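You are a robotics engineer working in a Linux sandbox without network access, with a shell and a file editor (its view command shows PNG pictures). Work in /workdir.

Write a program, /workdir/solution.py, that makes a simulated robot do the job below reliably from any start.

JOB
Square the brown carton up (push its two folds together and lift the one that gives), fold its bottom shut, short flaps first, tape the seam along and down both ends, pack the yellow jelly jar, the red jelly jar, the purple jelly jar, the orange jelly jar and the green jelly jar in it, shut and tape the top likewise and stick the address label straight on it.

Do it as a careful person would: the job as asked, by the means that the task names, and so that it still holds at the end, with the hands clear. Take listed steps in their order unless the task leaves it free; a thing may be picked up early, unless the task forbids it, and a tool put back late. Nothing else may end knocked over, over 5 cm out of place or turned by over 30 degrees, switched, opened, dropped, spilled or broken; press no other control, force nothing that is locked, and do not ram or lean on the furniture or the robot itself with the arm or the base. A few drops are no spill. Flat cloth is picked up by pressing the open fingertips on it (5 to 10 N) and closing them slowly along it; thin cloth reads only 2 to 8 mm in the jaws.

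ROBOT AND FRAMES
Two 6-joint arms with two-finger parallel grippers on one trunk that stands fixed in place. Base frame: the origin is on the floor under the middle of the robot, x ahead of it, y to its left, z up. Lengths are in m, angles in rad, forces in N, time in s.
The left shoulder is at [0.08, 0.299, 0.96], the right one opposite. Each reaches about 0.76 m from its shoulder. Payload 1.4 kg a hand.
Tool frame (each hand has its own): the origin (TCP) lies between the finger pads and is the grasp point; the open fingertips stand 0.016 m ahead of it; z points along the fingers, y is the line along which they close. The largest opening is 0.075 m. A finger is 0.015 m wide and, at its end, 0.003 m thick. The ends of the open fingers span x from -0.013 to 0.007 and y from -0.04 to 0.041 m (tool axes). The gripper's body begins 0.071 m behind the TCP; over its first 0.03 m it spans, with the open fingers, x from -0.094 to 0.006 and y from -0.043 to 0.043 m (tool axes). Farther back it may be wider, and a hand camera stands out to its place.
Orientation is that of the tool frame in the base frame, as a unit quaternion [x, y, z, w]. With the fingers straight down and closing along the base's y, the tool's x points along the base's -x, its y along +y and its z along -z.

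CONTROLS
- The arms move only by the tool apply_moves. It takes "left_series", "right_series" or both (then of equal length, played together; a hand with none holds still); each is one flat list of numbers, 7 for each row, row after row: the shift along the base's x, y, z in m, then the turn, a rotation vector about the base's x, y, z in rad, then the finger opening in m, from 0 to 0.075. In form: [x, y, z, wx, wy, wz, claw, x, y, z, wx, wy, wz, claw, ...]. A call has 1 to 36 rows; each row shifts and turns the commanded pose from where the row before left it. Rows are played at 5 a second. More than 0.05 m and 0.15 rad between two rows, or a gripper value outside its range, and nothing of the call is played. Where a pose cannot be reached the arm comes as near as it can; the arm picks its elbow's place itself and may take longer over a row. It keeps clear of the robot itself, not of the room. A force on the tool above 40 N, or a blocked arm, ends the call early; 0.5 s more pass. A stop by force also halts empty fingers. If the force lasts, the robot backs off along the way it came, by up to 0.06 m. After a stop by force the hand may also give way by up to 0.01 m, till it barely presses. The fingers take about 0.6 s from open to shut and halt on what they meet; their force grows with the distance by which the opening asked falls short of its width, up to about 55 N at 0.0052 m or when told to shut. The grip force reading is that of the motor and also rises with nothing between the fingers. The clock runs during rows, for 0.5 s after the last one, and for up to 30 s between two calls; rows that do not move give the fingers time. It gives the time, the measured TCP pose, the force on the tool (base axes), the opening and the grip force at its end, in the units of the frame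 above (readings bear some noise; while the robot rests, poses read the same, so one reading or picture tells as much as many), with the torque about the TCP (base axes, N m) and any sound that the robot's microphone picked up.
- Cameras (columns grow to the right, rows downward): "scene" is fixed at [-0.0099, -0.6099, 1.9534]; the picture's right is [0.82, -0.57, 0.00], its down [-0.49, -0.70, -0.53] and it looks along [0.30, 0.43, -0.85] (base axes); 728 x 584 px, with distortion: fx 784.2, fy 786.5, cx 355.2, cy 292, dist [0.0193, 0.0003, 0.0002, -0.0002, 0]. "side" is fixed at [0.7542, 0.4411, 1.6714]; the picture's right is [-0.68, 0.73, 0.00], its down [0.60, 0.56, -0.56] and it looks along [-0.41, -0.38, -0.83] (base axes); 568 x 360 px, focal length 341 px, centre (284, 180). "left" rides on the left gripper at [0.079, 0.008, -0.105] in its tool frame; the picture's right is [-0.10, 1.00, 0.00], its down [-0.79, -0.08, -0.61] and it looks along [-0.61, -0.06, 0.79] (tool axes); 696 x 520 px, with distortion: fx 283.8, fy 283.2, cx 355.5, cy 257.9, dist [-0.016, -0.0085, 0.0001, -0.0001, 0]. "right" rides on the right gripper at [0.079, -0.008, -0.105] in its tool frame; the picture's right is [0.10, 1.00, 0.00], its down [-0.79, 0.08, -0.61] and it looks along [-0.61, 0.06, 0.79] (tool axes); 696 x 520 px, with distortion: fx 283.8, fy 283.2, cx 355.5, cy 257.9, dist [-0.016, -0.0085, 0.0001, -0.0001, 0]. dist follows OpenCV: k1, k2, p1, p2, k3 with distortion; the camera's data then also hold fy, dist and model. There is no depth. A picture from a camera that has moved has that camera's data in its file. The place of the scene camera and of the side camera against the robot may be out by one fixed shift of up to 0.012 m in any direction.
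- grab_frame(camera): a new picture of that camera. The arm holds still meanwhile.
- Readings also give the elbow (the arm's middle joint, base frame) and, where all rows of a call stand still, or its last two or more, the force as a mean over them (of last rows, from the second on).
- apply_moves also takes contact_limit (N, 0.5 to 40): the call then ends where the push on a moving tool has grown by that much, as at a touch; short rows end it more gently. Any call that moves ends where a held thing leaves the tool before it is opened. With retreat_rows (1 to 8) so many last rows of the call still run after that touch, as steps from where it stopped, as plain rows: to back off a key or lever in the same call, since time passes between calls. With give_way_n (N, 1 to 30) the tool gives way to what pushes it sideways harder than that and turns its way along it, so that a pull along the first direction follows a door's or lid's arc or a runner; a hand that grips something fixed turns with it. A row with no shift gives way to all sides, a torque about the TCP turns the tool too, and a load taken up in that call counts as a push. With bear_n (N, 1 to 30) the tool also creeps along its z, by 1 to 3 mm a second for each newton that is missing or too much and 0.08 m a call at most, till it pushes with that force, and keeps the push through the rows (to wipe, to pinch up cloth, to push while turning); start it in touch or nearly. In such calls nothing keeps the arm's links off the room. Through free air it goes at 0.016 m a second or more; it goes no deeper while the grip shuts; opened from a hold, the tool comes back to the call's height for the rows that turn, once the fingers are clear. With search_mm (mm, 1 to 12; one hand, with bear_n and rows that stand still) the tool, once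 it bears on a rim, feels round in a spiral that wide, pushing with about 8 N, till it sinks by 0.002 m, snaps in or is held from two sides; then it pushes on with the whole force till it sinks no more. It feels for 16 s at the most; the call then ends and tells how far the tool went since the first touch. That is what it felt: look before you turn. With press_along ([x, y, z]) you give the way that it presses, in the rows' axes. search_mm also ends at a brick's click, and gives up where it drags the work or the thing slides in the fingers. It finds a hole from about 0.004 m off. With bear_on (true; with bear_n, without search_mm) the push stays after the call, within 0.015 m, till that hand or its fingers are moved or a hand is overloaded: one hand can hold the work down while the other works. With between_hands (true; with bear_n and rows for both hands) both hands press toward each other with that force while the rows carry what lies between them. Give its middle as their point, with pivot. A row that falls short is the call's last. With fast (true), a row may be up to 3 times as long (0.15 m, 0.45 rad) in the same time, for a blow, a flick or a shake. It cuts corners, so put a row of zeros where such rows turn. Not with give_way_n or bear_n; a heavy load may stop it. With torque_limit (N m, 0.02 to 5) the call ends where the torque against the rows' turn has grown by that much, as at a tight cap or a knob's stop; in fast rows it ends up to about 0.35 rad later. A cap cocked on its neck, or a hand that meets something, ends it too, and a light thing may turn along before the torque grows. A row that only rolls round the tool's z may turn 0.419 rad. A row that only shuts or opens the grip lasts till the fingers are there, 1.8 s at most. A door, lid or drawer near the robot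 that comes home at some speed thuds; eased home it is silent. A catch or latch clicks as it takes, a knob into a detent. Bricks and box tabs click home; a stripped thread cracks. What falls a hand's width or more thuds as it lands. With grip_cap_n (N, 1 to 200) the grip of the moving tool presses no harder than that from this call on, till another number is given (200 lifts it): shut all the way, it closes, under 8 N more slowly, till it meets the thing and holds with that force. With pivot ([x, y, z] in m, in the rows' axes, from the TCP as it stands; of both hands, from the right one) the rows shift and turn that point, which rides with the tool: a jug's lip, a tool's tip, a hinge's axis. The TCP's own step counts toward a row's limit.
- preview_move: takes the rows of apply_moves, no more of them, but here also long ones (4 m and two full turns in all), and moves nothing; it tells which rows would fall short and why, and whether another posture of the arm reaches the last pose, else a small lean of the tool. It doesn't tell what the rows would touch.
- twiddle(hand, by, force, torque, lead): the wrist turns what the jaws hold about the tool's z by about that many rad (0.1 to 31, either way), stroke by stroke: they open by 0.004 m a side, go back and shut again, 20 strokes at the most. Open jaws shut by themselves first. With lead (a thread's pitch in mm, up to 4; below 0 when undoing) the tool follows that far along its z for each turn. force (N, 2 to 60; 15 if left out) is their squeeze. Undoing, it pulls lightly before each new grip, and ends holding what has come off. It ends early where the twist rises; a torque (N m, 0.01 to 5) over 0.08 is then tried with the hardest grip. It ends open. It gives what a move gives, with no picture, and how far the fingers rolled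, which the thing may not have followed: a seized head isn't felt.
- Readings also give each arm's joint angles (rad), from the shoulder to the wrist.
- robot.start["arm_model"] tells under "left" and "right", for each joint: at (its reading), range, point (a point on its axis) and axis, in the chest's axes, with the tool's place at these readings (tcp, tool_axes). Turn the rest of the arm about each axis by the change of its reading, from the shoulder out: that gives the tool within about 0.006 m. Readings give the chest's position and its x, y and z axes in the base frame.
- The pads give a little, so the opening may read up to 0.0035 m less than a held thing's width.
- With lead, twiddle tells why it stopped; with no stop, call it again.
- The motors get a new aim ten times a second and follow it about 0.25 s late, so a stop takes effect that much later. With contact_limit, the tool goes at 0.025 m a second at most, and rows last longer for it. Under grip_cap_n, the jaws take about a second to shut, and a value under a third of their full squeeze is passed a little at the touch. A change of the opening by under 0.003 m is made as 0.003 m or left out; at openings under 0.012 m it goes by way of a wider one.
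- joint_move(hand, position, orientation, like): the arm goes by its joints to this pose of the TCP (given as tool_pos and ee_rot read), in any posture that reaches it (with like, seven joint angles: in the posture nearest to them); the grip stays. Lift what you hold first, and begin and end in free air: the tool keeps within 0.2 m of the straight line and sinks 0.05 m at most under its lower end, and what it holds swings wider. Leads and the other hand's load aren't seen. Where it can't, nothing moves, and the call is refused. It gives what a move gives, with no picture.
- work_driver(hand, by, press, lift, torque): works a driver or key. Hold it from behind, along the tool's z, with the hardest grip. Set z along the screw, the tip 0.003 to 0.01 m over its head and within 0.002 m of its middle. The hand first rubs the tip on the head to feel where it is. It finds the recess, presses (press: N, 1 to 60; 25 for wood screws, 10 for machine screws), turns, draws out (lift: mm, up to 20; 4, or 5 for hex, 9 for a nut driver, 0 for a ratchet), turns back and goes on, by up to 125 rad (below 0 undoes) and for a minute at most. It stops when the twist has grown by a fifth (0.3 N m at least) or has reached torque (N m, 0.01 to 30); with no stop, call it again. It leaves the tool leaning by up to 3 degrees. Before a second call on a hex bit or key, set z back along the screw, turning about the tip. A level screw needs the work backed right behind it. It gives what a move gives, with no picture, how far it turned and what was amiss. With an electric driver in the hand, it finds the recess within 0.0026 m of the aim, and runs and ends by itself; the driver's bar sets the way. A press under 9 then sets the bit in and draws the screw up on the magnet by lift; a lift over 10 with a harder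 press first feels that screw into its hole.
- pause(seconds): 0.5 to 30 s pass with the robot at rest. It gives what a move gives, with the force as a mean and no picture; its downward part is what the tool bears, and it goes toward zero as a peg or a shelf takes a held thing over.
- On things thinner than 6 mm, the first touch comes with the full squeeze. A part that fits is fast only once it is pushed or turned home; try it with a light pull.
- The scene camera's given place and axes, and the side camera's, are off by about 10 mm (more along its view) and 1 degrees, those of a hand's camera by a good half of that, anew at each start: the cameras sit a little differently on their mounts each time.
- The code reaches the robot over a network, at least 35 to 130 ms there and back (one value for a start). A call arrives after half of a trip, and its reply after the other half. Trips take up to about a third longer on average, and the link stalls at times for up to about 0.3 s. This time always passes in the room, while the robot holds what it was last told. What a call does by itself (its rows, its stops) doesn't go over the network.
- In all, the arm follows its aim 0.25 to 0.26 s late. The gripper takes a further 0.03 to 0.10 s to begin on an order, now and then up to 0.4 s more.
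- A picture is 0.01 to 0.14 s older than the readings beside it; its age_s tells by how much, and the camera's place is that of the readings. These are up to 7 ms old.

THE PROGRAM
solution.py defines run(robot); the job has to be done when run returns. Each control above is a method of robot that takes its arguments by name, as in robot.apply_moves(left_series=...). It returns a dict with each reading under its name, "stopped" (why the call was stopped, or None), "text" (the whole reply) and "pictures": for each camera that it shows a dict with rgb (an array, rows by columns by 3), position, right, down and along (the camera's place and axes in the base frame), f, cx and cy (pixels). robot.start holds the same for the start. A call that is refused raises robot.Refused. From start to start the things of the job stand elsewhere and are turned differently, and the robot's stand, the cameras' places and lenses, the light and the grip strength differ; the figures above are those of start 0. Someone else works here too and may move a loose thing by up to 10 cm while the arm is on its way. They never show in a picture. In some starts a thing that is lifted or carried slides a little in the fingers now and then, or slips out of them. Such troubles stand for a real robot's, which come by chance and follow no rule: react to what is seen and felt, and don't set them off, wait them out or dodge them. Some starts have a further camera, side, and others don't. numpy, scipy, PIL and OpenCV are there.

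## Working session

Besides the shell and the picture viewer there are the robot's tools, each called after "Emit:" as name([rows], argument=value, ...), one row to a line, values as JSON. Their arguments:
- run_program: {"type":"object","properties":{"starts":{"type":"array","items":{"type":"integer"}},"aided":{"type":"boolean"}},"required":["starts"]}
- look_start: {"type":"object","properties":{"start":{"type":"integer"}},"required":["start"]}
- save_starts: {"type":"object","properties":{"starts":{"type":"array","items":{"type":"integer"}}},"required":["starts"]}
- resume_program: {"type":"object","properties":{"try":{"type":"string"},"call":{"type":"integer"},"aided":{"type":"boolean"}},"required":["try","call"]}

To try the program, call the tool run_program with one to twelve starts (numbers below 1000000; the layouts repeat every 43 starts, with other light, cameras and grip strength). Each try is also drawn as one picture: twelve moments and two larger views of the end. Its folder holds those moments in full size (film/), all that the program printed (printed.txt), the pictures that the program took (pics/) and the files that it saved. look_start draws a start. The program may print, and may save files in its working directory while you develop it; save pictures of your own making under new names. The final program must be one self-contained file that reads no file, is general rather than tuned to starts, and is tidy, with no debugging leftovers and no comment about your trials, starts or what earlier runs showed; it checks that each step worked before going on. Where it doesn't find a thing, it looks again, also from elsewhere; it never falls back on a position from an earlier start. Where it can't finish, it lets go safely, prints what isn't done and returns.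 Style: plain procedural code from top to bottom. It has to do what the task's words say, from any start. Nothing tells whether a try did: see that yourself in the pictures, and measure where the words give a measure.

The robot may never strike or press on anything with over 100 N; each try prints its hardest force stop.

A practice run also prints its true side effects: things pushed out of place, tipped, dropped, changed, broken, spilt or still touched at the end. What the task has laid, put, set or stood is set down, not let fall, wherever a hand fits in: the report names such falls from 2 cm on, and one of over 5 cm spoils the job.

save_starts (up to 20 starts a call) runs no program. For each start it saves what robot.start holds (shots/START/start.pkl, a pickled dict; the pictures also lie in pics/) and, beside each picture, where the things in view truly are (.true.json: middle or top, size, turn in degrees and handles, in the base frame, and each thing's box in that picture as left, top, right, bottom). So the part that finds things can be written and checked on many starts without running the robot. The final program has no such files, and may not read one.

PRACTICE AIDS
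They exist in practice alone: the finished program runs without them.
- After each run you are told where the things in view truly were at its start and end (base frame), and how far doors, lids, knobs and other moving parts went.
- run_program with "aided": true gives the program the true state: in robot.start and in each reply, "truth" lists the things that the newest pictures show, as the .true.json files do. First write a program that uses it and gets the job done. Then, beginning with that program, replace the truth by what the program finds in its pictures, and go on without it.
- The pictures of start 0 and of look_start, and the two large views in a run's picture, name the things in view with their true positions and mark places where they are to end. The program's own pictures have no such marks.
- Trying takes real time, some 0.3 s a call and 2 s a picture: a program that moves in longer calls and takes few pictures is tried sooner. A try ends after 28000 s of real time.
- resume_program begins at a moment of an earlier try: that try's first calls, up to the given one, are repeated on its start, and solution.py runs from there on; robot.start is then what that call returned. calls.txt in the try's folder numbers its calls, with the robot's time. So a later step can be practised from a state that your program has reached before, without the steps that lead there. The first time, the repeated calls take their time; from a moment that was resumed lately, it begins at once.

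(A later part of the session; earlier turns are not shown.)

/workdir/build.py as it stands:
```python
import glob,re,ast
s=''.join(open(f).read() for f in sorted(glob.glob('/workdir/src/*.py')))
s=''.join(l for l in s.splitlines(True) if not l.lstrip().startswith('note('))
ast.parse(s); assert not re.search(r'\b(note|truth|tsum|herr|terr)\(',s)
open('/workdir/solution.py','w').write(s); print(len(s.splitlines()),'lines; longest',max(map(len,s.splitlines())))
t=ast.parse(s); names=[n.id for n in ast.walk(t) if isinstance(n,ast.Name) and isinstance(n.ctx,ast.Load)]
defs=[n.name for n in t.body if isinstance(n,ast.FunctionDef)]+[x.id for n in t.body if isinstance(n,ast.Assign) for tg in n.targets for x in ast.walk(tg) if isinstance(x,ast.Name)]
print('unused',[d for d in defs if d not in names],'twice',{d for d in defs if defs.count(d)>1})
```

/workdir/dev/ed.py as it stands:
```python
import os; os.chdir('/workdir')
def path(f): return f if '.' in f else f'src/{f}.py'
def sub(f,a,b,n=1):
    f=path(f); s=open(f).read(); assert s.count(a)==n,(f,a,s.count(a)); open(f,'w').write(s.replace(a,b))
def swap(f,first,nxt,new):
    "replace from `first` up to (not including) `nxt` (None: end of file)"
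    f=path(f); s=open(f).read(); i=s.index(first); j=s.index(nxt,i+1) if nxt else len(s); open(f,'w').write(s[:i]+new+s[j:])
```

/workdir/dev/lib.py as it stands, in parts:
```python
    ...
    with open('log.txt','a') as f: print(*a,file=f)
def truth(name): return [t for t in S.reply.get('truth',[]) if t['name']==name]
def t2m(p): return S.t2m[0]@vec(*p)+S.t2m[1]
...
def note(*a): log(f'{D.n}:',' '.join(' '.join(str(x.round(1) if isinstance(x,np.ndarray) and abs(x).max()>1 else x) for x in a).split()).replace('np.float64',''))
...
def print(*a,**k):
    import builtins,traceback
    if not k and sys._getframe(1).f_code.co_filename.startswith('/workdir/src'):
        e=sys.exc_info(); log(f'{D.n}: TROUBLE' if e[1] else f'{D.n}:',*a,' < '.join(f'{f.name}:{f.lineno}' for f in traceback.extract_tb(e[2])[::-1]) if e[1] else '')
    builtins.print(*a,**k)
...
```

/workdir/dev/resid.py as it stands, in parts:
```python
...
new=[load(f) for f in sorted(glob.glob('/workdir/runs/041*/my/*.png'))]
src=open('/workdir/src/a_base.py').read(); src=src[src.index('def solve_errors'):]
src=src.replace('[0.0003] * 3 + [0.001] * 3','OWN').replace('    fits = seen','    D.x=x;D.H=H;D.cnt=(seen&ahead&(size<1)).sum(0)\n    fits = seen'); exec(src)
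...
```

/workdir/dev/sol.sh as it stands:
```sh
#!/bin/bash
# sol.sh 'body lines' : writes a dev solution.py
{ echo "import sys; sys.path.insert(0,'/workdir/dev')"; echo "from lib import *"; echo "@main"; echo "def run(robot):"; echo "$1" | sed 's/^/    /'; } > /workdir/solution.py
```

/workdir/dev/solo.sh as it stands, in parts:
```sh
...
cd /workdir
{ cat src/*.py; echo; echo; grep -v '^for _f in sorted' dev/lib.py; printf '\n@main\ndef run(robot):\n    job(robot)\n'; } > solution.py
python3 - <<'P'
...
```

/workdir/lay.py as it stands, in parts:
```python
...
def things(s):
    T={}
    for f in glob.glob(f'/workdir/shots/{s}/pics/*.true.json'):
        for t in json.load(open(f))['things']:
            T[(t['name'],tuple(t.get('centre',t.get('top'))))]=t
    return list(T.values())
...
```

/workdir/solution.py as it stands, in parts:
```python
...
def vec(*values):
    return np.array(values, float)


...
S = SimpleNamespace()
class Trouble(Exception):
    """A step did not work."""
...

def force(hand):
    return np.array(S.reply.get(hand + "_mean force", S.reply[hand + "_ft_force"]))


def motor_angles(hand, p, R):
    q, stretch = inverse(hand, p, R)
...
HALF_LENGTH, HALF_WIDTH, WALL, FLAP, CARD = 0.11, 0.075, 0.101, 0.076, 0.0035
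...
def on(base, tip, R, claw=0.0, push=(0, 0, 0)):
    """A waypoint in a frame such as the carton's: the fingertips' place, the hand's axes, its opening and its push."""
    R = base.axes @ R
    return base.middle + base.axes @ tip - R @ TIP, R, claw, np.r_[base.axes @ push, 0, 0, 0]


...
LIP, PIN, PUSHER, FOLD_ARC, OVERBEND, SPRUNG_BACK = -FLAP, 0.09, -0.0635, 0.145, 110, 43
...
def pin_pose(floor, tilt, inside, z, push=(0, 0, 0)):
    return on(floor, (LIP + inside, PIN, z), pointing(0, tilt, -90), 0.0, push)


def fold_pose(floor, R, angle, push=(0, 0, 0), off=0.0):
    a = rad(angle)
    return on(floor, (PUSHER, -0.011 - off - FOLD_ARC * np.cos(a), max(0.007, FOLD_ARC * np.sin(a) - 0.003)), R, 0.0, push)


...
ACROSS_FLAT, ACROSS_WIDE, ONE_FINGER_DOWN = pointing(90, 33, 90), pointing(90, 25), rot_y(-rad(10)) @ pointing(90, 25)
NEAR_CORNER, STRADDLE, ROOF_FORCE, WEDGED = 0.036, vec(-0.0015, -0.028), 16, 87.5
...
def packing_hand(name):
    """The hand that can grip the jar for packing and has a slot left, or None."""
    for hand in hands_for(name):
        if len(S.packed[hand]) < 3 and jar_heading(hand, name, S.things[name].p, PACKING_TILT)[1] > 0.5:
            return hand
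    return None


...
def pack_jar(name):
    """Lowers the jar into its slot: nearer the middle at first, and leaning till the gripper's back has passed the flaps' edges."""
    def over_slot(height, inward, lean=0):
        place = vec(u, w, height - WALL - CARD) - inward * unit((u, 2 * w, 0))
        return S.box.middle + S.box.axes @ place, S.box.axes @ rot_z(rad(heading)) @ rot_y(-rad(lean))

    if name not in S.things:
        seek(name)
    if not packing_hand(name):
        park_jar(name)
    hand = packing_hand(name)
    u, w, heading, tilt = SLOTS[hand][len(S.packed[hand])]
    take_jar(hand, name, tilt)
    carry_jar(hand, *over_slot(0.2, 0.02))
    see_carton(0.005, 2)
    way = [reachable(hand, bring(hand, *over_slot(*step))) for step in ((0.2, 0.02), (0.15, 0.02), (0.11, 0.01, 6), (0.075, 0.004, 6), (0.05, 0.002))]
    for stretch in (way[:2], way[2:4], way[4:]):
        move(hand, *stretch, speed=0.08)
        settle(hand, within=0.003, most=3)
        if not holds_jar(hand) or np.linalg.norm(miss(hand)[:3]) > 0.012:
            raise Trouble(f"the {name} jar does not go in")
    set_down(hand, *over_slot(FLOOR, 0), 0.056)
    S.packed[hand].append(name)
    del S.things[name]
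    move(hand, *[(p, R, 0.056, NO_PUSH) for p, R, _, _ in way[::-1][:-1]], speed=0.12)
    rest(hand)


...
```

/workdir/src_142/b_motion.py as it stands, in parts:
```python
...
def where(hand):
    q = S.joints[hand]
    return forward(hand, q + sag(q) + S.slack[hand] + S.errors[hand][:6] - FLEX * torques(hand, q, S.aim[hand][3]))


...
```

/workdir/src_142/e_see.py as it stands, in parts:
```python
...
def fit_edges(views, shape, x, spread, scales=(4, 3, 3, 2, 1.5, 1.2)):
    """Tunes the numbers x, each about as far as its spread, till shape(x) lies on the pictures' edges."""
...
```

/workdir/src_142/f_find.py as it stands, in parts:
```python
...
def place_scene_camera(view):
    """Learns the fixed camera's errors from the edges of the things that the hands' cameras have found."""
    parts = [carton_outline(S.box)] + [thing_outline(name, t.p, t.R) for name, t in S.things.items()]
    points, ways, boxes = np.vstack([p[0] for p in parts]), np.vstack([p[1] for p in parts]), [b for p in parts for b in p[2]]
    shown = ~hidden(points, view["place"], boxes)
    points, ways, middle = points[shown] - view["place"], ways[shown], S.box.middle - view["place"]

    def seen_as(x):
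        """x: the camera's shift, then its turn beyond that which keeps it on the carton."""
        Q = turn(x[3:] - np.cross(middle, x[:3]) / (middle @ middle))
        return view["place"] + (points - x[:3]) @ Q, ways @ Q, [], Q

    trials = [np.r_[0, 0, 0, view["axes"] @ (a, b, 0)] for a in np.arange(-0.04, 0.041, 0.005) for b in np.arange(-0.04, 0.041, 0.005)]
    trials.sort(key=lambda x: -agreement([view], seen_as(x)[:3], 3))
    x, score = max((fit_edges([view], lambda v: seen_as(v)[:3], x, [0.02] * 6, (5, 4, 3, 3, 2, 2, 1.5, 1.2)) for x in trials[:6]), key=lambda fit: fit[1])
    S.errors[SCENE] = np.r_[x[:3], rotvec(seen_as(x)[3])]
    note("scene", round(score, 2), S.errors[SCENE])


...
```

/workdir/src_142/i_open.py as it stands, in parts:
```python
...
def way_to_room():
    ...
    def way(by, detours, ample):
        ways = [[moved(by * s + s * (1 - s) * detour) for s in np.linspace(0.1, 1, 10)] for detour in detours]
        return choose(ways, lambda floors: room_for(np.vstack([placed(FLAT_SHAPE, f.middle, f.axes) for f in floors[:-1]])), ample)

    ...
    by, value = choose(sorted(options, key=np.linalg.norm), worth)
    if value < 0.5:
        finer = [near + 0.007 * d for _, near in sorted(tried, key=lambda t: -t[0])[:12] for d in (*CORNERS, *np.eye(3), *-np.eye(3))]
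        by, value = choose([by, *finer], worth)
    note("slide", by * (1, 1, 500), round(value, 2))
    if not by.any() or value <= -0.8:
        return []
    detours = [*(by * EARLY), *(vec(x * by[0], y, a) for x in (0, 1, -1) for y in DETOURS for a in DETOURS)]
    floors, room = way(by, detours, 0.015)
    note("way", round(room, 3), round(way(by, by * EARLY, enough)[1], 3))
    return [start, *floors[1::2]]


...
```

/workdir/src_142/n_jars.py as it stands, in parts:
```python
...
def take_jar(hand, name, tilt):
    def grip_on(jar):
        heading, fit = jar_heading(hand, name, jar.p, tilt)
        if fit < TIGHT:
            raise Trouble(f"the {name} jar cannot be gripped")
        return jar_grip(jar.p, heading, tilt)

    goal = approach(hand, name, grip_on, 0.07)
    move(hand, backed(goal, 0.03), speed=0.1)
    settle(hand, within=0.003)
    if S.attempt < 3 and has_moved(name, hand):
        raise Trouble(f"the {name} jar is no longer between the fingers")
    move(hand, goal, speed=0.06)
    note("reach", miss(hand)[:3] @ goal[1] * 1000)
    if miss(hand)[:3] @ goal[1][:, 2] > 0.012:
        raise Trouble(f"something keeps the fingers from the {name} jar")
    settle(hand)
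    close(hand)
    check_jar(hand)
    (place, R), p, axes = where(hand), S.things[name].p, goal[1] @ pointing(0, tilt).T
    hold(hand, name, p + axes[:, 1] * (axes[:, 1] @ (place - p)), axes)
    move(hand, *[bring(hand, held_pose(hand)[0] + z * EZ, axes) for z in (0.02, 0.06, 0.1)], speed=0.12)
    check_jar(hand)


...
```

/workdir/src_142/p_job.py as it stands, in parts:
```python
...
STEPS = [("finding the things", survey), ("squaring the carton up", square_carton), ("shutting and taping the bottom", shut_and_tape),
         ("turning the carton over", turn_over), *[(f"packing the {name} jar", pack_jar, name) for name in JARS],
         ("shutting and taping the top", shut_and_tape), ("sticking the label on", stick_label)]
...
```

```bash
cd /workdir; cat src/m_turn.py src/o_label.py
```

```text
# ---------------------------------------------------------------- turning the carton over

SQUEEZE, PIVOT, LYING_PLACES = 7, vec(0, -0.04, -0.005), [(0.435, 0), (0.43, -0.02), (0.425, -0.04)]
# The carton's pitch, the share of its way, and the gap under it.
TIPPING = [(0, 0, 0.008), (15, 0.2, 0.012), (30, 0.5, 0.012), (45, 0.8, 0.012), (60, 1, 0.012), (75, 1, 0.012), (90, 1, 0.01), (90, 1, -0.002)]


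def squeezing(centre, yaw, pitch=0.0, gap=0.0, press=0.0):
    """Both hands' fingertips on the end walls of a carton that is placed like this, near the wall that is to come on top."""
    waypoints = {}
    for hand, lean, aslant, spin in ((LEFT, 60 + pitch / 8, 34, 30), (RIGHT, 42 + pitch / 3, 40, 300)):
        out, along = END[hand] * EX, vec(0, np.sin(rad(lean)), -np.cos(rad(lean)))
        R = tool_axes(along * np.cos(rad(aslant)) - out * np.sin(rad(aslant)), -out) @ rot_z(rad(spin))
        base = frame(centre, rot_z(rad(yaw)) @ rot_x(-rad(pitch)))
        waypoints[hand] = on(base, out * (HALF_LENGTH + CARD + 0.003 + gap) + PIVOT, R, 0.0, -press * out)
    return waypoints


def tip_over():
    """Lifts the carton between both hands and lays it down with its open end toward the robot; its own weight turns it that way too."""
    def way_to(goal):
        for pitch, share, height in TIPPING:
            depth = (WALL / 2 + FLAP) * np.cos(rad(pitch)) + (HALF_WIDTH + CARD) * np.sin(rad(pitch))
            yield vec(*(centre + share * (goal - centre))[:2], S.table + depth + height), yaw + share * (-90 - yaw), pitch

    def room(goal):
        tipped = [(place, rot_z(rad(yaw)) @ rot_x(-rad(pitch))) for place, yaw, pitch in way_to(goal) if pitch > 20]
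        return room_on_way([frame(place + axes[:, 2] * WALL / 2, axes) for place, axes in tipped])

    for hand, waypoint in squeezing(body(S.box) + 0.03 * EZ, S.box.yaw, 0, 0.04).items():
        travel(hand, waypoint)
    see_carton(0.005, 2)
    centre, yaw = body(S.box), S.box.yaw
    together(squeezing(centre, yaw, 0, 0.02), speed=0.1)
    settle(*HANDS)
    together(squeezing(centre, yaw), *[squeezing(centre, yaw, 0, 0, SQUEEZE)] * 2, speed=0.04)
    goal, _ = choose([vec(x, y, S.table + HALF_WIDTH + CARD) for x, y in LYING_PLACES], room, 0.015)
    note("tip", *goal[:2], _)
    together(*[squeezing(*step, 0, SQUEEZE) for step in way_to(goal)], speed=0.05)
    together(*[squeezing(goal + up * EZ, -90, 90, gap) for up, gap in ((0, 0), (0, 0.02), (0.05, 0.04))], speed=0.05)
    S.box = carton(goal[0] - WALL / 2, goal[1], S.table, -90, 90, [0] * 4, LYING, 90)
    rest(*HANDS)
    see_carton(0.012, 6)


# ---------------------------------------------------------------- the label

LABEL_YAW, LABEL_LANE, FAR_END, FREE_LENGTH, ASIDE = -166, -0.027, -0.057, 0.1, 0.4
LABEL_PLACE = 0.49, -0.04, -160


def turn_for_label():
    """Pushes the near wall by its left end, so that the carton turns till the left hand can lay the label along it."""
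    see_carton(0.005, 2)
    for _ in range(3):
        pivot = S.box.middle + 0.085 * S.box.axes[:, 0]
        if S.box.yaw > LABEL_YAW + 9:
            middle = pivot + rot_z(rad(LABEL_YAW - S.box.yaw)) @ (S.box.middle - pivot)
            push_carton(LEFT, vec(-0.085, -HALF_WIDTH - CARD, -0.03), EY, ACROSS_FLAT, 0.0, middle, LABEL_YAW)


def make_room_for_label():
    """Pushes the carton to the right while the left hand would meet it on taking the label."""
    for _ in range(3):
        room = gaps(pose_balls(LEFT, label_grip(S.things[LABEL])), S.box.boxes).min()
        if room < 0.008:
            note("room", room)
            middle = S.box.middle + min(0.022 - room, 0.04) * S.box.axes[:, 1]
            push_carton(LEFT, vec(-0.01, -HALF_WIDTH - CARD, -0.04), EY, pointing(90, 30), 0.06, middle, S.box.yaw)


def still_on_feeder(label):
    return agreement([look(camera) for camera in CAMERAS], outline_at(label.p, label.R, [LABEL_EDGES], [FEEDER]), 3) > 0.5


def seen_on_carton(views):
    spots = S.box.middle + (patch(-0.045, 0.045, -0.03, 0.03) + (0, LABEL_LANE, CARD)) @ S.box.axes.T
    return any(colour_layer([view], spots[None], "white").mean() > 0.35 for view in views)


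def label_grip(label):
    """Open jaws over and under the end that stands out from the feeder."""
    def at_tilt(tilt):
        return on(frame(label.p, label.R), (0.014 - LABEL_HALF[0], 0, 0), pointing(0, tilt, -90), 0.03)

    return at_tilt(choose((62, 56, 68, 50), lambda tilt: spare(LEFT, [at_tilt(tilt)], back=0.08))[0])


def take_label():
    rest(RIGHT, aside=ASIDE)
    goal = approach(LEFT, LABEL, label_grip, 0.08)
    label = S.things[LABEL]
    move(LEFT, (goal[0] - 0.03 * label.R[:, 0], *goal[1:]), speed=0.06)
    settle(LEFT)
    move(LEFT, goal, speed=0.04)
    settle(LEFT)
    close(LEFT)
    move(LEFT, *[pose(LEFT, goal[0] + label.R @ by) for by in ((-0.01, 0, 0.015), (-0.03, 0, 0.055), (-0.05, 0, 0.115))], speed=0.035)
    hold(LEFT, LABEL, *where(LEFT))
    S.things["feeder"] = label
    travel(LEFT, laying(34, 0.05))
    if still_on_feeder(label):
        unhold(LEFT)
        S.things[LABEL] = S.things.pop("feeder")
        raise Trouble("the label stayed on the feeder")


def laying(slope, up=0.0):
    """The left hand, which holds the label at this slope with its far end on the carton."""
    a = rad(slope)
    return at(FAR_END + FREE_LENGTH * np.cos(a), LABEL_LANE, 0.004 + up + FREE_LENGTH * np.sin(a), pointing(180, 68, -90))


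def press_label():
    """The right fingertips come down on the label's far end and wipe on to its middle."""
    R, _ = choose([pointing(h, t, r) for t in (35, 25, 45) for h in (230, 215, 245) for r in (0, 90, -90)],
                  lambda R: spare(RIGHT, [at(FAR_END + s, LABEL_LANE, z, R) for s, z in ((0.02, 0.04), (0.05, 0.006))], (), other_arm(RIGHT)))
    note("wiper", _, [(t.get("centre"), t.get("yaw"), t.get("tilt")) for t in truth(LABEL)])
    travel(RIGHT, at(FAR_END + 0.015, LABEL_LANE, 0.046, R))
    settle(RIGHT)
    move(RIGHT, wiping(0.015, 0), wiping(0.015, 6), wiping(0.05, 6), wiping(0.05, 11), speed=0.04)


def wiping(along, press):
    return at(FAR_END + along, LABEL_LANE, 0.006, S.box.axes.T @ S.aim[RIGHT][1], 0.0, (0, 0, -press))


def lay_label():
    """The left hand lays the label down from its far end; the right one holds it there while the left draws off."""
    rest(RIGHT, aside=ASIDE)
    see_carton(0.004, 1)
    travel(LEFT, laying(34, 0.03), speed=0.1)
    settle(LEFT)
    move(LEFT, *[laying(slope) for slope in (34, 25, 15, 6)], speed=0.04)
    settle(LEFT)
    press_label()
    unhold(LEFT)
    S.label_on = True
    move(LEFT, *[pose(LEFT, claw=0.012)] * 3)
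    back, place = S.box.axes[:, 0], S.aim[LEFT][0]
    move(LEFT, pose(LEFT, place + 0.035 * back), pose(LEFT, place + 0.04 * back + 0.04 * EZ), speed=0.03)
    shift(LEFT, vec(0, 0.1, 0.04))
    rest(LEFT)


def wipe_label():
    if not busy(RIGHT):
        press_label()
    move(RIGHT, wiping(0.05, 5), wiping(0.108, 5), speed=0.04)
    lift_off(RIGHT)
    rest(RIGHT)
    view = look_from(LEFT, -0.02, -0.02, 0.08, pointing(120, 25))
    see_carton(0.005, 2)
    note("label", truth(LABEL), [t.get("yaw") for t in truth("brown carton")])
    if not seen_on_carton([view, *S.views]):
        S.label_on = False
        raise Trouble("the label is not on the carton")
```

```bash
cd /workdir; python3 - <<'E'
import sys; sys.path.insert(0,'dev')
from ed import *
sub('b_motion','''def force(hand):
    return np.array(S.reply.get(hand + "_mean force", S.reply[hand + "_ft_force"]))


''','')
s=open('dev/lib.py').read()
s=s.replace("def truth(name):",'''def force(hand): return np.array(S.reply.get(hand + "_mean force", S.reply[hand + "_ft_force"]))
def truth(name):''',1); open('dev/lib.py','w').write(s)
sub('n_jars','''    hand = packing_hand(name)
    u, w''','''    hand = packing_hand(name)
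    if not hand:
        raise Trouble(f"no hand can grip the {name} jar for packing")
    u, w''')
E
python3 build.py; cat > dev/unused.py <<'E'
import ast
t=ast.parse(open('/workdir/solution.py').read())
for f in t.body:
    if isinstance(f,ast.FunctionDef):
        st={n.id for n in ast.walk(f) if isinstance(n,ast.Name) and isinstance(n.ctx,ast.Store)}|{a.arg for g in ast.walk(f) if isinstance(g,(ast.FunctionDef,ast.Lambda)) for a in g.args.args}
        ld={n.id for n in ast.walk(f) if isinstance(n,ast.Name) and isinstance(n.ctx,ast.Load)}
        u=st-ld-{'_'}
        if u: print(f.name,u)
import builtins
top={n.id for x in t.body if not isinstance(x,(ast.FunctionDef,ast.ClassDef)) for n in ast.walk(x) if isinstance(n,ast.Name) and isinstance(n.ctx,ast.Store)}|{x.name for x in t.body if isinstance(x,(ast.FunctionDef,ast.ClassDef))}|{(a.asname or a.name) for x in t.body if isinstance(x,(ast.Import,ast.ImportFrom)) for a in x.names}
for f in t.body:
    if isinstance(f,ast.FunctionDef):
        st={n.id for n in ast.walk(f) if isinstance(n,ast.Name) and isinstance(n.ctx,ast.Store)}|{a.arg for g in ast.walk(f) if isinstance(g,(ast.FunctionDef,ast.Lambda)) for a in g.args.args+[x for x in (g.args.vararg,g.args.kwarg) if x]+g.args.kwonlyargs}|{g.name for g in ast.walk(f) if isinstance(g,(ast.FunctionDef,ast.ExceptHandler))}
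        m={n.id for n in ast.walk(f) if isinstance(n,ast.Name)}-st-top-set(dir(builtins))
        if m: print('UNDEFINED',f.name,m)
at=[(n.attr,type(n.ctx).__name__) for n in ast.walk(t) if isinstance(n,ast.Attribute) and isinstance(n.value,ast.Name) and n.value.id=='S']
print('S never read',{a for a,c in at if c=='Store'}-{a for a,c in at if c=='Load'},'never set',{a for a,c in at if c=='Load'}-{a for a,c in at if c=='Store'})
E
python3 dev/unused.py; cat src/j_close.py
```

```text
2779 lines; longest 160
unused ['run'] twice {'GUN', 'KINDS', 'LABEL'}
place_scene_camera {'score'}
way_to_room {'room'}
take_jar {'R'}
S never read set() never set set()


# ---------------------------------------------------------------- folding the flaps shut

LEFT_FLAP, RIGHT_FLAP, NEAR_FLAP, FAR_FLAP = range(4)
CREASE_MOMENT, FLAP_REST = (0.31, 0.31, 0.46, 0.46), 50
ACROSS_FLAT, ACROSS_WIDE, ONE_FINGER_DOWN = pointing(90, 33, 90), pointing(90, 25), rot_y(-rad(10)) @ pointing(90, 25)
NEAR_CORNER, STRADDLE, ROOF_FORCE, WEDGED = 0.036, vec(-0.0015, -0.028), 16, 87.5
NEAR_TOUCH, LEFT_TOUCH = (0.06, 0.0, pointing(75, 35, 90)), (0.054, HALF_WIDTH - NEAR_CORNER, ACROSS_FLAT)


def at(u, w, z, R, claw=0.0, push=(0, 0, 0)):
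    return on(S.box, (u, w, z), R, claw, push)


def on_flap(flap, angle, r, along, R, claw=0.0, press=0.0, off=0.0):
    """Fingertips on the outside of a flap that stands at this angle, r from its crease; of open jaws, the outer one."""
    out, a, R = (-EX, EX, -EY, EY)[flap], rad(angle), R(angle) if callable(R) else R
    crease = out * HALF_LENGTH - CARD * EZ + along * EY if flap < NEAR_FLAP else out * HALF_WIDTH + along * EX
    face, lies = out * np.cos(a) + EZ * np.sin(a), EZ * np.cos(a) - out * np.sin(a)
    inward = -R[:, 1] * np.sign(R[:, 1] @ out) * claw / 2
    return at(*crease + r * lies + (0.005 + off) * face + inward, R, claw, -press * face)


def loose_angle(flap):
    """The least angle at which the flap may stand; one that is wedged can spring up to where it rests."""
    return min(S.box.flaps[flap], FLAP_REST)


def before_flap(flap, *touch):
    return on_flap(flap, loose_angle(flap), *touch, off=0.025)


def endwise(angle):
    """The right hand's axes on its flap: flatter than the flap's normal, so that the soft wrist gives way toward the flap's edge."""
    return pointing(188, np.interp(angle, (15, 100), (82, 55)))


def set_flap(flap, angle):
    expect(flaps=np.where(np.arange(4) == flap, angle, S.box.flaps))


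def braced(hand, path):
    """The hand's path, and one on which the other hand stays and takes up its level push."""
    p, R, claw, push = S.aim[OTHER[hand]]
    if not busy(OTHER[hand]):
        return {hand: path}
    against = [np.r_[w[3][:2], 0, np.cross(w[0] - p, w[3][:3]) * EZ * holds_flap(OTHER[hand])] for w in path]
    return {hand: path, OTHER[hand]: [(p, R, claw, push * (0, 0, 1, 1, 1, 0) - a) for a in against]}


def fold(hand, flap, *touch, end=90, hold=0, halfway=None):
    """The fingertips follow a flap round its crease; they may then press it down to hold the carton."""
    start = loose_angle(flap)
    moment, ramp = (CREASE_MOMENT[flap], 15) if start < 10 else (0.85 * CREASE_MOMENT[flap], 35)
    move(hand, on_flap(flap, start, *touch, off=0.012), on_flap(flap, start, *touch, off=-0.002), speed=0.06)
    angles = np.linspace(start, end, 9)[1:]
    way = [on_flap(flap, a, *touch, press=moment / touch[0] * np.clip((a - start) / ramp, 0, 1)) for a in angles]
    for k in (0, 2, 4, 6):
        if halfway and k == 4:
            halfway()
        move_both(braced(hand, way[k:k + 2]), speed=0.04)
        if np.linalg.norm(where(hand)[0] - S.aim[hand][0]) > 0.035:
            raise Trouble("a flap did not fold")
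        S.bent[flap] = max(S.bent[flap], angles[k + 1])
    if hold:
        push_with(hand, -hold * EZ)
        settle(hand, within=0.004, most=4)
    note("fold", flap, tip_in(S.box, hand) * 1000, tsum())
    set_flap(flap, end)
    if hold and not -0.006 < tip_in(S.box, hand)[2] < 0.014:
        raise Trouble("a long flap does not lie level under the fingers")


def unfold(hand, flap, *touch):
    """Lets the flap spring up, and stops clear of it."""
    S.trim[hand] = np.zeros(6)
    move(hand, on_flap(flap, FLAP_REST, *touch, off=0.015), speed=0.06)
    set_flap(flap, FLAP_REST)


def square_up():
    """While the right hand holds the far wall, the left one pushes the left flap round till the corners are square."""
    def pusher(skew, off, press):
        a = rad(skew)
        out = vec(-np.sin(a), np.cos(a), 0)
        return on(squared, vec(-HALF_LENGTH - NEAR_CORNER * np.cos(a), HALF_WIDTH - NEAR_CORNER * np.sin(a), 0.058) + off * out, ACROSS_FLAT, 0.0, -press * out)

    skew = S.box.skew
    squared = frame(S.box.middle + S.box.axes @ (HALF_WIDTH * vec(np.cos(rad(skew)), np.sin(rad(skew)) - 1, 0)), S.box.axes)
    travel(LEFT, pusher(skew, 0.04, 0))
    move(LEFT, pusher(skew, 0.006, 0), pusher((skew + 85) / 2, 0.006, 2), pusher(85, 0.006, 2), speed=0.05)
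    expect(x=squared.middle[0], y=squared.middle[1], skew=90)


def pinch_flap(hand, flap, u, r, R, outward=0):
    """Takes a long flap between the jaws, r from its crease, and holds it as it stands or some degrees farther out."""
    def grip(angle, claw):
        side, skew = (1 if flap == FAR_FLAP else -1), rad(S.box.skew)
        crease, bent = vec(u + side * HALF_WIDTH * np.cos(skew), side * (HALF_WIDTH * np.sin(skew) + CARD / 2), 0), rot_x(side * rad(angle))
        return at(*crease + bent @ (r * EZ + R @ TIP), bent @ R, claw)

    for _ in range(3):
        angle = S.box.flaps[flap] - outward
        travel(hand, backed(grip(angle, 0.04), 0.05))
        move(hand, grip(angle, 0.04), speed=0.08)
        settle(hand, within=0.003)
        close(hand)
        if holds_flap(hand):
            return set_flap(flap, angle)
        let_go_of_flap(hand)
        see_carton(0.01, 4, 3, 6)
    raise Trouble("a flap was missed")


def let_go_of_flap(hand):
    ease(hand)
    move(hand, *[pose(hand, claw=0.02)] * 3)
    shift(hand, -0.07 * S.aim[hand][1][:, 2], speed=0.08)


def hold_far_flap(to_bend):
    """To be bent, it is taken by its right end, so flat that the hand rolls past the near flap; else it is kept off the short flaps."""
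    by_end = 0.091 if S.box.under < 45 else 0.1, 0.052, pointing(180, 70)
    by_edge = 0.025, FLAP - 0.017, pointing(180, 40), np.clip(S.box.flaps[FAR_FLAP] + 5, 0, 10) * (S.box.under > 45)
    if not holds_flap(RIGHT):
        pinch_flap(RIGHT, FAR_FLAP, *(by_end if to_bend else by_edge))


def draw_into_place(bent=False):
    """If the standing carton is off the working place, the right hand draws it there by the far flap; of a bent one it lets go."""
    for _ in range(2):
        goal, yaw = working_place(S.box.skew)
        if np.linalg.norm((goal - S.box.middle)[:2]) < 0.014 and abs(yaw - S.box.yaw) < 4.5:
            break
        note("draw")
        hold_far_flap(bent)
        (p, R), Q = where(RIGHT), rot_z(rad(yaw - S.box.yaw))
        move(RIGHT, pose(RIGHT, goal + Q @ (p - S.box.middle * (1, 1, 0)), Q @ R), speed=0.04)
        settle(RIGHT, within=0.003, most=4)
        expect(x=goal[0], y=goal[1], yaw=yaw)
        if bent:
            let_go_of_flap(RIGHT)
        see_carton(0.008, 3, 2, 4)


def bend_left_flap():
    """The right hand holds the far flap meanwhile."""
    fold(LEFT, LEFT_FLAP, *LEFT_TOUCH, end=100)
    unfold(LEFT, LEFT_FLAP, 0.055, 0.02, ACROSS_FLAT)
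    shift(LEFT, 0.05 * EZ)
    see_carton(0.008, 3, 3, (15, 3, 3, 3))
    if S.box.flaps[LEFT_FLAP] < 28 or S.box.skew < 75:
        raise Trouble("the left flap was not bent")


def hold_near_flap():
    pinch_flap(LEFT, NEAR_FLAP, -0.05, 0.066, pointing(90, 4, -90), 5)


def change_holding_hand(lean):
    """The far flap, which had this lean, is left leaning outward, or its end would catch the right flap's corner."""
    hold_near_flap()
    turn_far_flap(min(lean, -14 - 0.8 * max(lean, 0)))
    set_flap(FAR_FLAP, min(lean, -3))
    let_go_of_flap(RIGHT)
    see_carton(0.005, 2, 2, (5, 3, 3, 3))


def keep_right_flap_down():
    push_with(RIGHT, -5.5 * EZ)
    settle(RIGHT, within=0.002, most=3, in_depth=True)


def fold_right_flap():
    """The left hand holds the near flap meanwhile. The flap wedges the corners square; the right hand ends keeping it level."""
    touch = 0.062, NEAR_CORNER - HALF_WIDTH, endwise
    travel(RIGHT, before_flap(RIGHT_FLAP, *touch))
    fold(RIGHT, RIGHT_FLAP, *touch, end=100)
    middle = S.box.middle + S.box.axes[:, 0] * HALF_WIDTH * (np.cos(rad(WEDGED)) - np.cos(rad(S.box.skew)))
    expect(x=middle[0], y=middle[1], skew=WEDGED)
    touch = 0.04, 0.005, pointing(188, 68)
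    unfold(RIGHT, RIGHT_FLAP, *touch)
    fold(RIGHT, RIGHT_FLAP, *touch, end=88)
    keep_right_flap_down()
    note("kept", tip_in(S.box, RIGHT) * 1000, force(RIGHT), terr(S.box), tsum())


def straddling():
    """The left hand with one short flap under each finger."""
    return at(*S.straddle, -0.003, ACROSS_WIDE, WIDE, (0, 0, -4.2))


def short_of_straddle():
    return S.straddle[0] - tip_in(S.box, LEFT)[0]


def slide_to_straddle():
    """The left hand slides along its flap, in small steps so as not to slip off it, and then sets its other finger down."""
    lead = 0
    for _ in range(8):
        move(LEFT, *[at(*S.straddle + (lead, 0), 0.005, ONE_FINGER_DOWN, WIDE, (0, 0, -3.2))] * 2, speed=0.02)
        if short_of_straddle() < 0.0012:
            see_carton(0.006, 2, 0, 2)
            if short_of_straddle() < 0.0025:
                break
        lead += min(0.7 * short_of_straddle(), 0.003)
    note("slid", tip_in(S.box, LEFT) * 1000, lead * 1000, tip_in(S.box, RIGHT) * 1000, terr(S.box), tsum())
    move(LEFT, straddling(), speed=0.02)


def right_flap_is_held():
    """If it is not, it lifts the right hand as soon as that stops pushing."""
    ease(RIGHT)
    note("eased", miss(RIGHT)[2] * 1000, tsum())
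    return miss(RIGHT)[2] > -0.004


def straddle_short_flaps():
    """The left hand folds its flap and slides on till it holds the right one too; the empty carton gives way a little."""
    S.straddle = STRADDLE + (0.001 * (S.box.under < 45) + (0, -0.0015, 0.0015)[S.attempt % 3], 0)
    let_go_of_flap(LEFT)
    touch = 0.065, STRADDLE[1], ONE_FINGER_DOWN, WIDE
    travel(LEFT, before_flap(LEFT_FLAP, *touch))
    see_carton(0.005, 2, 1, (6, 4, 2, 2))
    fold(LEFT, LEFT_FLAP, *touch, end=92)
    slide_to_straddle()
    while not right_flap_is_held() and S.straddle[0] < 0.007:
        keep_right_flap_down()
        S.straddle = S.straddle + (0.003, 0)
        slide_to_straddle()
    move(RIGHT, at(0.11, 0, 0.02, pointing(188, 68)), at(0.15, 0.02, 0.06, pointing(180, 68), 0.04), speed=0.07)
    expect(flaps=[96, 96, *S.box.flaps[2:]])
    see_carton(0.005, 2, 0, 2)
    note("straddle", tip_in(S.box, LEFT) * 1000, terr(S.box), tsum())
    if abs(short_of_straddle()) > 0.007:
        raise Trouble("the fingers do not hold both short flaps")


def press_short_flaps():
    """They lie under the bent far flap already; the left hand comes down on them from above."""
    travel(LEFT, at(*S.straddle - (0, 0.02), 0.06, ACROSS_WIDE, WIDE))
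    move(LEFT, at(*S.straddle, 0.02, ACROSS_WIDE, WIDE), speed=0.04)
    settle(LEFT)
    move(LEFT, straddling(), speed=0.02)
    expect(flaps=[96, 96, *S.box.flaps[2:]])


def turn_far_flap(angle):
    """The right hand, which grips the far flap, bends it about its crease."""
    (p, R), crease, u = where(RIGHT), S.box.middle + HALF_WIDTH * S.box.axes[:, 1], S.box.axes[:, 0]
    push, by = S.aim[RIGHT][3] * (1, 1, 0, 0, 0, 1) + np.r_[-2 * EZ, 0.35 * np.sign(angle) * u], angle - S.box.flaps[FAR_FLAP]
    for a in np.linspace(0, rad(by), 2 + int(abs(by) / 22))[1:]:
        move(RIGHT, (crease + turn(u * a) @ (p - crease), turn(u * a) @ R, 0.0, push), speed=0.04)
        S.bent[FAR_FLAP] = max(S.bent[FAR_FLAP], angle - by + np.degrees(a))
        note("far", miss(RIGHT)[:3] * 1000, round(opening(RIGHT) * 1000, 1))
        if not holds_flap(RIGHT) or np.linalg.norm(miss(RIGHT)[:3]) > 0.012:
            raise Trouble("the far flap is jammed")
    set_flap(FAR_FLAP, angle)


def fold_near_flap(halfway=None):
    travel(LEFT, before_flap(NEAR_FLAP, *NEAR_TOUCH))
    fold(LEFT, NEAR_FLAP, *NEAR_TOUCH, hold=15, halfway=halfway)


def bend_long_flaps():
    """The far flap keeps the short ones down till the near one is over them, and then makes way for it."""
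    hold_far_flap(True)
    move(LEFT, straddling(), speed=0.02)
    turn_far_flap(47 if S.bent[FAR_FLAP] and S.attempt % 2 else 56)
    ease(LEFT)
    move(LEFT, *[at(*S.straddle - (0, w), z, ACROSS_WIDE, WIDE) for w, z in ((0, 0.01), (0.02, 0.05), (0.04, 0.1))], speed=0.06)
    fold_near_flap(lambda: turn_far_flap(42))
    let_go_of_flap(RIGHT)
    expect(flaps=[90, 90, 90, 27])
    see_carton(0.005, 2, 0, (0, 0, 3, 6))


def shut_far_flap():
    touch = 0.058, 0.07, pointing(205, 50)
    travel(RIGHT, before_flap(FAR_FLAP, *touch))
    fold(RIGHT, FAR_FLAP, *touch, hold=14)


def shut_near_flap():
    """The left hand ends holding both long flaps down near the left end, and the right one lets go."""
    touch = 0.056, -0.065, pointing(90, 8, -90), 0.036
    travel(LEFT, before_flap(NEAR_FLAP, *touch))
    see_carton(0.005, 2, 0, (0, 0, 6, 3))
    fold(LEFT, NEAR_FLAP, *touch, hold=ROOF_FORCE)
    if busy(RIGHT):
        ease(RIGHT)
        shift(RIGHT, S.box.axes @ (0.04, 0.02, 0.06), speed=0.06)
    see_carton(0.005, 2)
```

```bash
cd /workdir; python3 - <<'E'
import sys; sys.path.insert(0,'dev')
from ed import *
sub('f_find',"    x, score = max((fit_edges([view], lambda v: seen_as","    x, _ = max((fit_edges([view], lambda v: seen_as")
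sub('f_find','note("scene", round(score, 2),','note("scene", round(_, 2),')
sub('i_open',"floors, room = way(by, detours, 0.015)","floors, _ = way(by, detours, 0.015)")
sub('i_open','note("way", round(room, 3),','note("way", round(_, 3),')
sub('n_jars',"(place, R), p, axes = where(hand), S.things[name].p,","place, p, axes = where(hand)[0], S.things[name].p,")
s=open('src/a_base.py').read()
if not s.startswith('"""'):
    open('src/a_base.py','w').write('''"""Sets a flat carton up, tapes its bottom, packs five jars in it, tapes its top and labels it.

The arms' errors and the places of the things are learnt from the cameras; STEPS, at the end, lists the job.
"""
'''+s)
E
python3 build.py; python3 dev/unused.py; awk 'length>150{print FILENAME":"FNR": "$0}' src/*.py; cat src/e_see.py | head -64
```

```text
2783 lines; longest 160
unused ['run'] twice {'LABEL', 'GUN', 'KINDS'}
S never read set() never set set()
src/f_find.py:211:     smooth, free = (cv2.resize(a.astype(np.float32), None, fx=1 / by, fy=1 / by, interpolation=cv2.INTER_AREA) for a in (view["smooth"], view["free"]))
src/h_look.py:58:     return [carton(*(body(box) - rot_z(rad(box.yaw))[:, 1] * WALL / 2 * (stance == LYING))[:2], box.table, box.yaw, box.skew, [flaps] * 4, stance, under)
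src/i_open.py:121:     move(LEFT, pin_pose(floor, tilt, 0.02, top + 0.01), pin_pose(floor, tilt, -0.008, top + 0.01), pin_pose(floor, tilt, -0.008, top - 0.004), speed=0.06)
src/i_open.py:152:         move(RIGHT, *[fold_pose(floor, R, a, (0, f, 0)) for a, f in ((100, 2), (85, 0), (70, 0), (50, 0))], fold_pose(floor, R, 45, off=0.05), speed=0.1)
src/i_open.py:157:     S.box, _ = max((follow_carton(views, lying(floor, skew), 0.01, 3, spread, 2) for skew, spread in ((SPRUNG_BACK, 8), (2, 0))), key=lambda fit: fit[1])
src/j_close.py:87:         return on(squared, vec(-HALF_LENGTH - NEAR_CORNER * np.cos(a), HALF_WIDTH - NEAR_CORNER * np.sin(a), 0.058) + off * out, ACROSS_FLAT, 0.0, -press * out)
src/l_tape.py:171:     note("roll", ((held_pose(hand)[0] - S.box.middle) @ S.box.axes * 1000).round(), herr(GUN, *held_pose(hand)), terr(S.box), S.reply.get("heard", ""))


# ---------------------------------------------------------------- seeing

def project(view, points):
    """Pixels of points, and which of them the picture shows beside the arms."""
    local = (points - view["place"]) @ view["axes"]
    xy = local[..., :2] / np.maximum(local[..., 2:], 0.02)
    K, dist = lens(view)
    r2 = np.minimum((xy * xy).sum(-1, keepdims=True), 3)
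    pixels = xy * (1 + dist[0] * r2 + dist[1] * r2 * r2) * (K[0, 0], K[1, 1]) + K[:2, 2]
    index = np.clip(pixels + 0.5, 0, np.array(view["free"].shape[::-1]) - 1).astype(int)
    return pixels, view["free"][index[..., 1], index[..., 0]] & (local[..., 2] > 0.03)


def free_pixels(view):
    """Where neither the arms nor the picture's border are in the way."""
    free = np.zeros(view["rgb"].shape[:2], np.uint8)
    free[4:-4, 4:-4] = 1
    around = np.vstack([np.eye(3), -np.eye(3), CORNERS / np.sqrt(3)])
    outlines = [project(dict(view, free=free), ball[:3] + around * (ball[3] * 1.1 + 0.002))[0] for ball in view["arms"]
                if (ball[:3] - view["place"]) @ view["axes"][:, 2] > ball[3] + 0.02]
    if view["hand"] in HANDS:
        errors = S.errors[view["hand"]]
        tool = dict(view, place=view["mount"][0] + errors[6:9], axes=turn(errors[9:]) @ view["mount"][1], free=free)
        inner, outer = view["claw"] / 2 - 0.003, view["claw"] / 2 + 0.004
        finger = np.array([(0.009, inner, 0.017), (0.009, outer + 0.002, 0.017), (-0.012, inner, 0.017), (-0.09, inner, -0.04),
                           (-0.09, outer + 0.03, -0.04), (0.01, outer + 0.032, -0.038), (0.01, inner, -0.05), (0.01, outer + 0.03, -0.055)])
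        palm = np.array([(x, y, z) for x in (-0.094, 0.01) for y in (-0.055, 0.055) for z in (-0.04, -0.085)])
        outlines += [project(tool, part)[0] for part in (finger, finger * (1, -1, 1), palm)]
    for outline in outlines:
        cv2.fillConvexPoly(free, cv2.convexHull(outline.astype(np.int32)), 0)
    return free > 0


def sample(image, pixels):
    flat = pixels.reshape(-1, pixels.shape[-2], 2).astype(np.float32)
    return cv2.remap(image, flat, None, cv2.INTER_LINEAR).reshape(pixels.shape[:-1] + image.shape[2:])


def grid(low, high, z, step):
    x, y = np.meshgrid(np.arange(low[0], high[0], step), np.arange(low[1], high[1], step), indexing="ij")
    return np.stack([x, y, np.full_like(x, z)], -1)


def consensus(views, points):
    """For each point the median colour over the views that show it; zero where none does."""
    layers, count = np.zeros((len(views), *points.shape), np.float32), 0
    for view, layer in zip(views, layers):
        pixels, shown = project(view, points)
        layer[:] = np.where(shown[..., None], sample(view["smooth"], pixels), np.inf)
        count = count + shown[None, ..., None]
    layers.sort(axis=0)
    middle = np.take_along_axis(layers, np.maximum(count - 1, 0) // 2, 0) + np.take_along_axis(layers, count // 2, 0)
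    return np.where(count > 0, middle / 2, 0)[0]


# An outline is a set of points on edges, the edges' directions, and boxes that can hide them.

CORNERS = np.array([(a, b, c) for a in (-1, 1) for b in (-1, 1) for c in (-1, 1)], float)
ALONG_EDGE = np.array([-0.75, -0.45, -0.15, 0.15, 0.45, 0.75])
EDGE_POINTS = np.array([np.roll([t, a, b], k) for k in range(3) for a in (-1, 1) for b in (-1, 1) for t in ALONG_EDGE])
EDGE_WAYS = np.repeat(np.eye(3), 4 * len(ALONG_EDGE), axis=0)
```

```bash
cd /workdir; python3 - <<'E'
import sys; sys.path.insert(0,'dev')
from ed import *
sub('f_find','interpolation=cv2.INTER_AREA) for a in (view["smooth"], view["free"]))','interpolation=cv2.INTER_AREA)\n                    for a in (view["smooth"], view["free"]))')
sub('h_look','''box.table, box.yaw, box.skew, [flaps] * 4, stance, under)
            for flaps''','''box.table, box.yaw, box.skew,
                   [flaps] * 4, stance, under) for flaps''')
sub('i_open',"pin_pose(floor, tilt, -0.008, top + 0.01), pin_pose(floor, tilt, -0.008, top - 0.004)","pin_pose(floor, tilt, -0.008, top + 0.01),\n         pin_pose(floor, tilt, -0.008, top - 0.004)")
sub('i_open',"(70, 0), (50, 0))], fold_pose(floor, R, 45","(70, 0), (50, 0))],\n             fold_pose(floor, R, 45")
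sub('i_open',"0.01, 3, spread, 2) for skew, spread in ((SPRUNG_BACK, 8), (2, 0))), key","0.01, 3, spread, 2) for skew, spread in ((SPRUNG_BACK, 8), (2, 0))),\n                   key")
sub('j_close',"""        return on(squared, vec(-HALF_LENGTH - NEAR_CORNER * np.cos(a), HALF_WIDTH - NEAR_CORNER * np.sin(a), 0.058) + off * out, ACROSS_FLAT, 0.0, -press * out)""","""        tip = vec(-HALF_LENGTH - NEAR_CORNER * np.cos(a), HALF_WIDTH - NEAR_CORNER * np.sin(a), 0.058)
        return on(squared, tip + off * out, ACROSS_FLAT, 0.0, -press * out)""")
E
dev/sol.sh "job(robot)"; python3 dev/dry.py | tail -2 | cut -c1-60; python3 build.py; python3 dev/unused.py; cp -r src src_143; cp solution.py solution_143.py; grep -n "open(\|pickle\|import" solution.py; grep -n "#" solution.py | grep -v "\-\-\-\-" | cut -c1-170
```

```text
end 0 905
travel.l[r0.04 ] travel.r[r0.04 ] together.l[r0.11 ] togethe
2788 lines; longest 150
unused ['run'] twice {'GUN', 'KINDS', 'LABEL'}
S never read set() never set set()
5:from contextlib import suppress
6:from types import SimpleNamespace
8:import cv2
9:import numpy as np
10:from scipy import ndimage
11:from scipy.linalg import block_diag
12:from scipy.optimize import least_squares
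13:from scipy.sparse import coo_matrix
14:from scipy.sparse.csgraph import connected_components
15:from scipy.spatial.distance import cdist
16:from scipy.spatial.transform import Rotation
75:# Joints: base yaw, shoulder, elbow, wrist pitch, wrist yaw, roll.
254:# Poses are given as they truly are; the arm's errors are taken out on the way to the robot.
539:# x, y, z of the left hand, its tilt outward, its lean and its roll; the right hand mirrors them.
563:# The arms are balls (x, y, z, radius); everything else is boxes (middle, axes, half sizes).
673:# Its frame: u along the seam, w across it, z out of the opening that is worked on, origin in that opening's middle.
674:# Flaps, in this order: at -u, +u (the short ones), -w, +w (the long ones); they stand at 0 and lie shut at 90 degrees.
764:# An outline is a set of points on edges, the edges' directions, and boxes that can hide them.
886:# Rows of hue, its tolerance, least and most saturation, least and most brightness; glare makes a lid pale.
938:# The tape gun's frame: origin in the roller's middle, x away from the handle, y toward the roll, z along the roller.
939:# A gun that stands on edge has its origin in the roll's middle, with x level.
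940:# A jar's origin is in its foot; a fallen one's is in its middle, with x toward the lid.
941:# The label's origin is in its middle, with x toward the feeder's back.
1269:# The lying carton's level frame: origin on the table at the near end of the right wall's lower crease, x into the carton, y to the left.
1275:# Standing the carton up: the shares of the way, of a detour and of the tilt, and the gap under it.
1920:# How far the roller sinks as it meets the wall, and creeps inward as it comes down on the seam.
2244:# The carton's pitch, the share of its way, and the gap under it.
2287:# For each hand, the places in the carton that it can fill: u, w, and the hand's heading and tilt there.
grep: warning: stray \ before -
grep: warning: stray \ before -
grep: warning: stray \ before -
```

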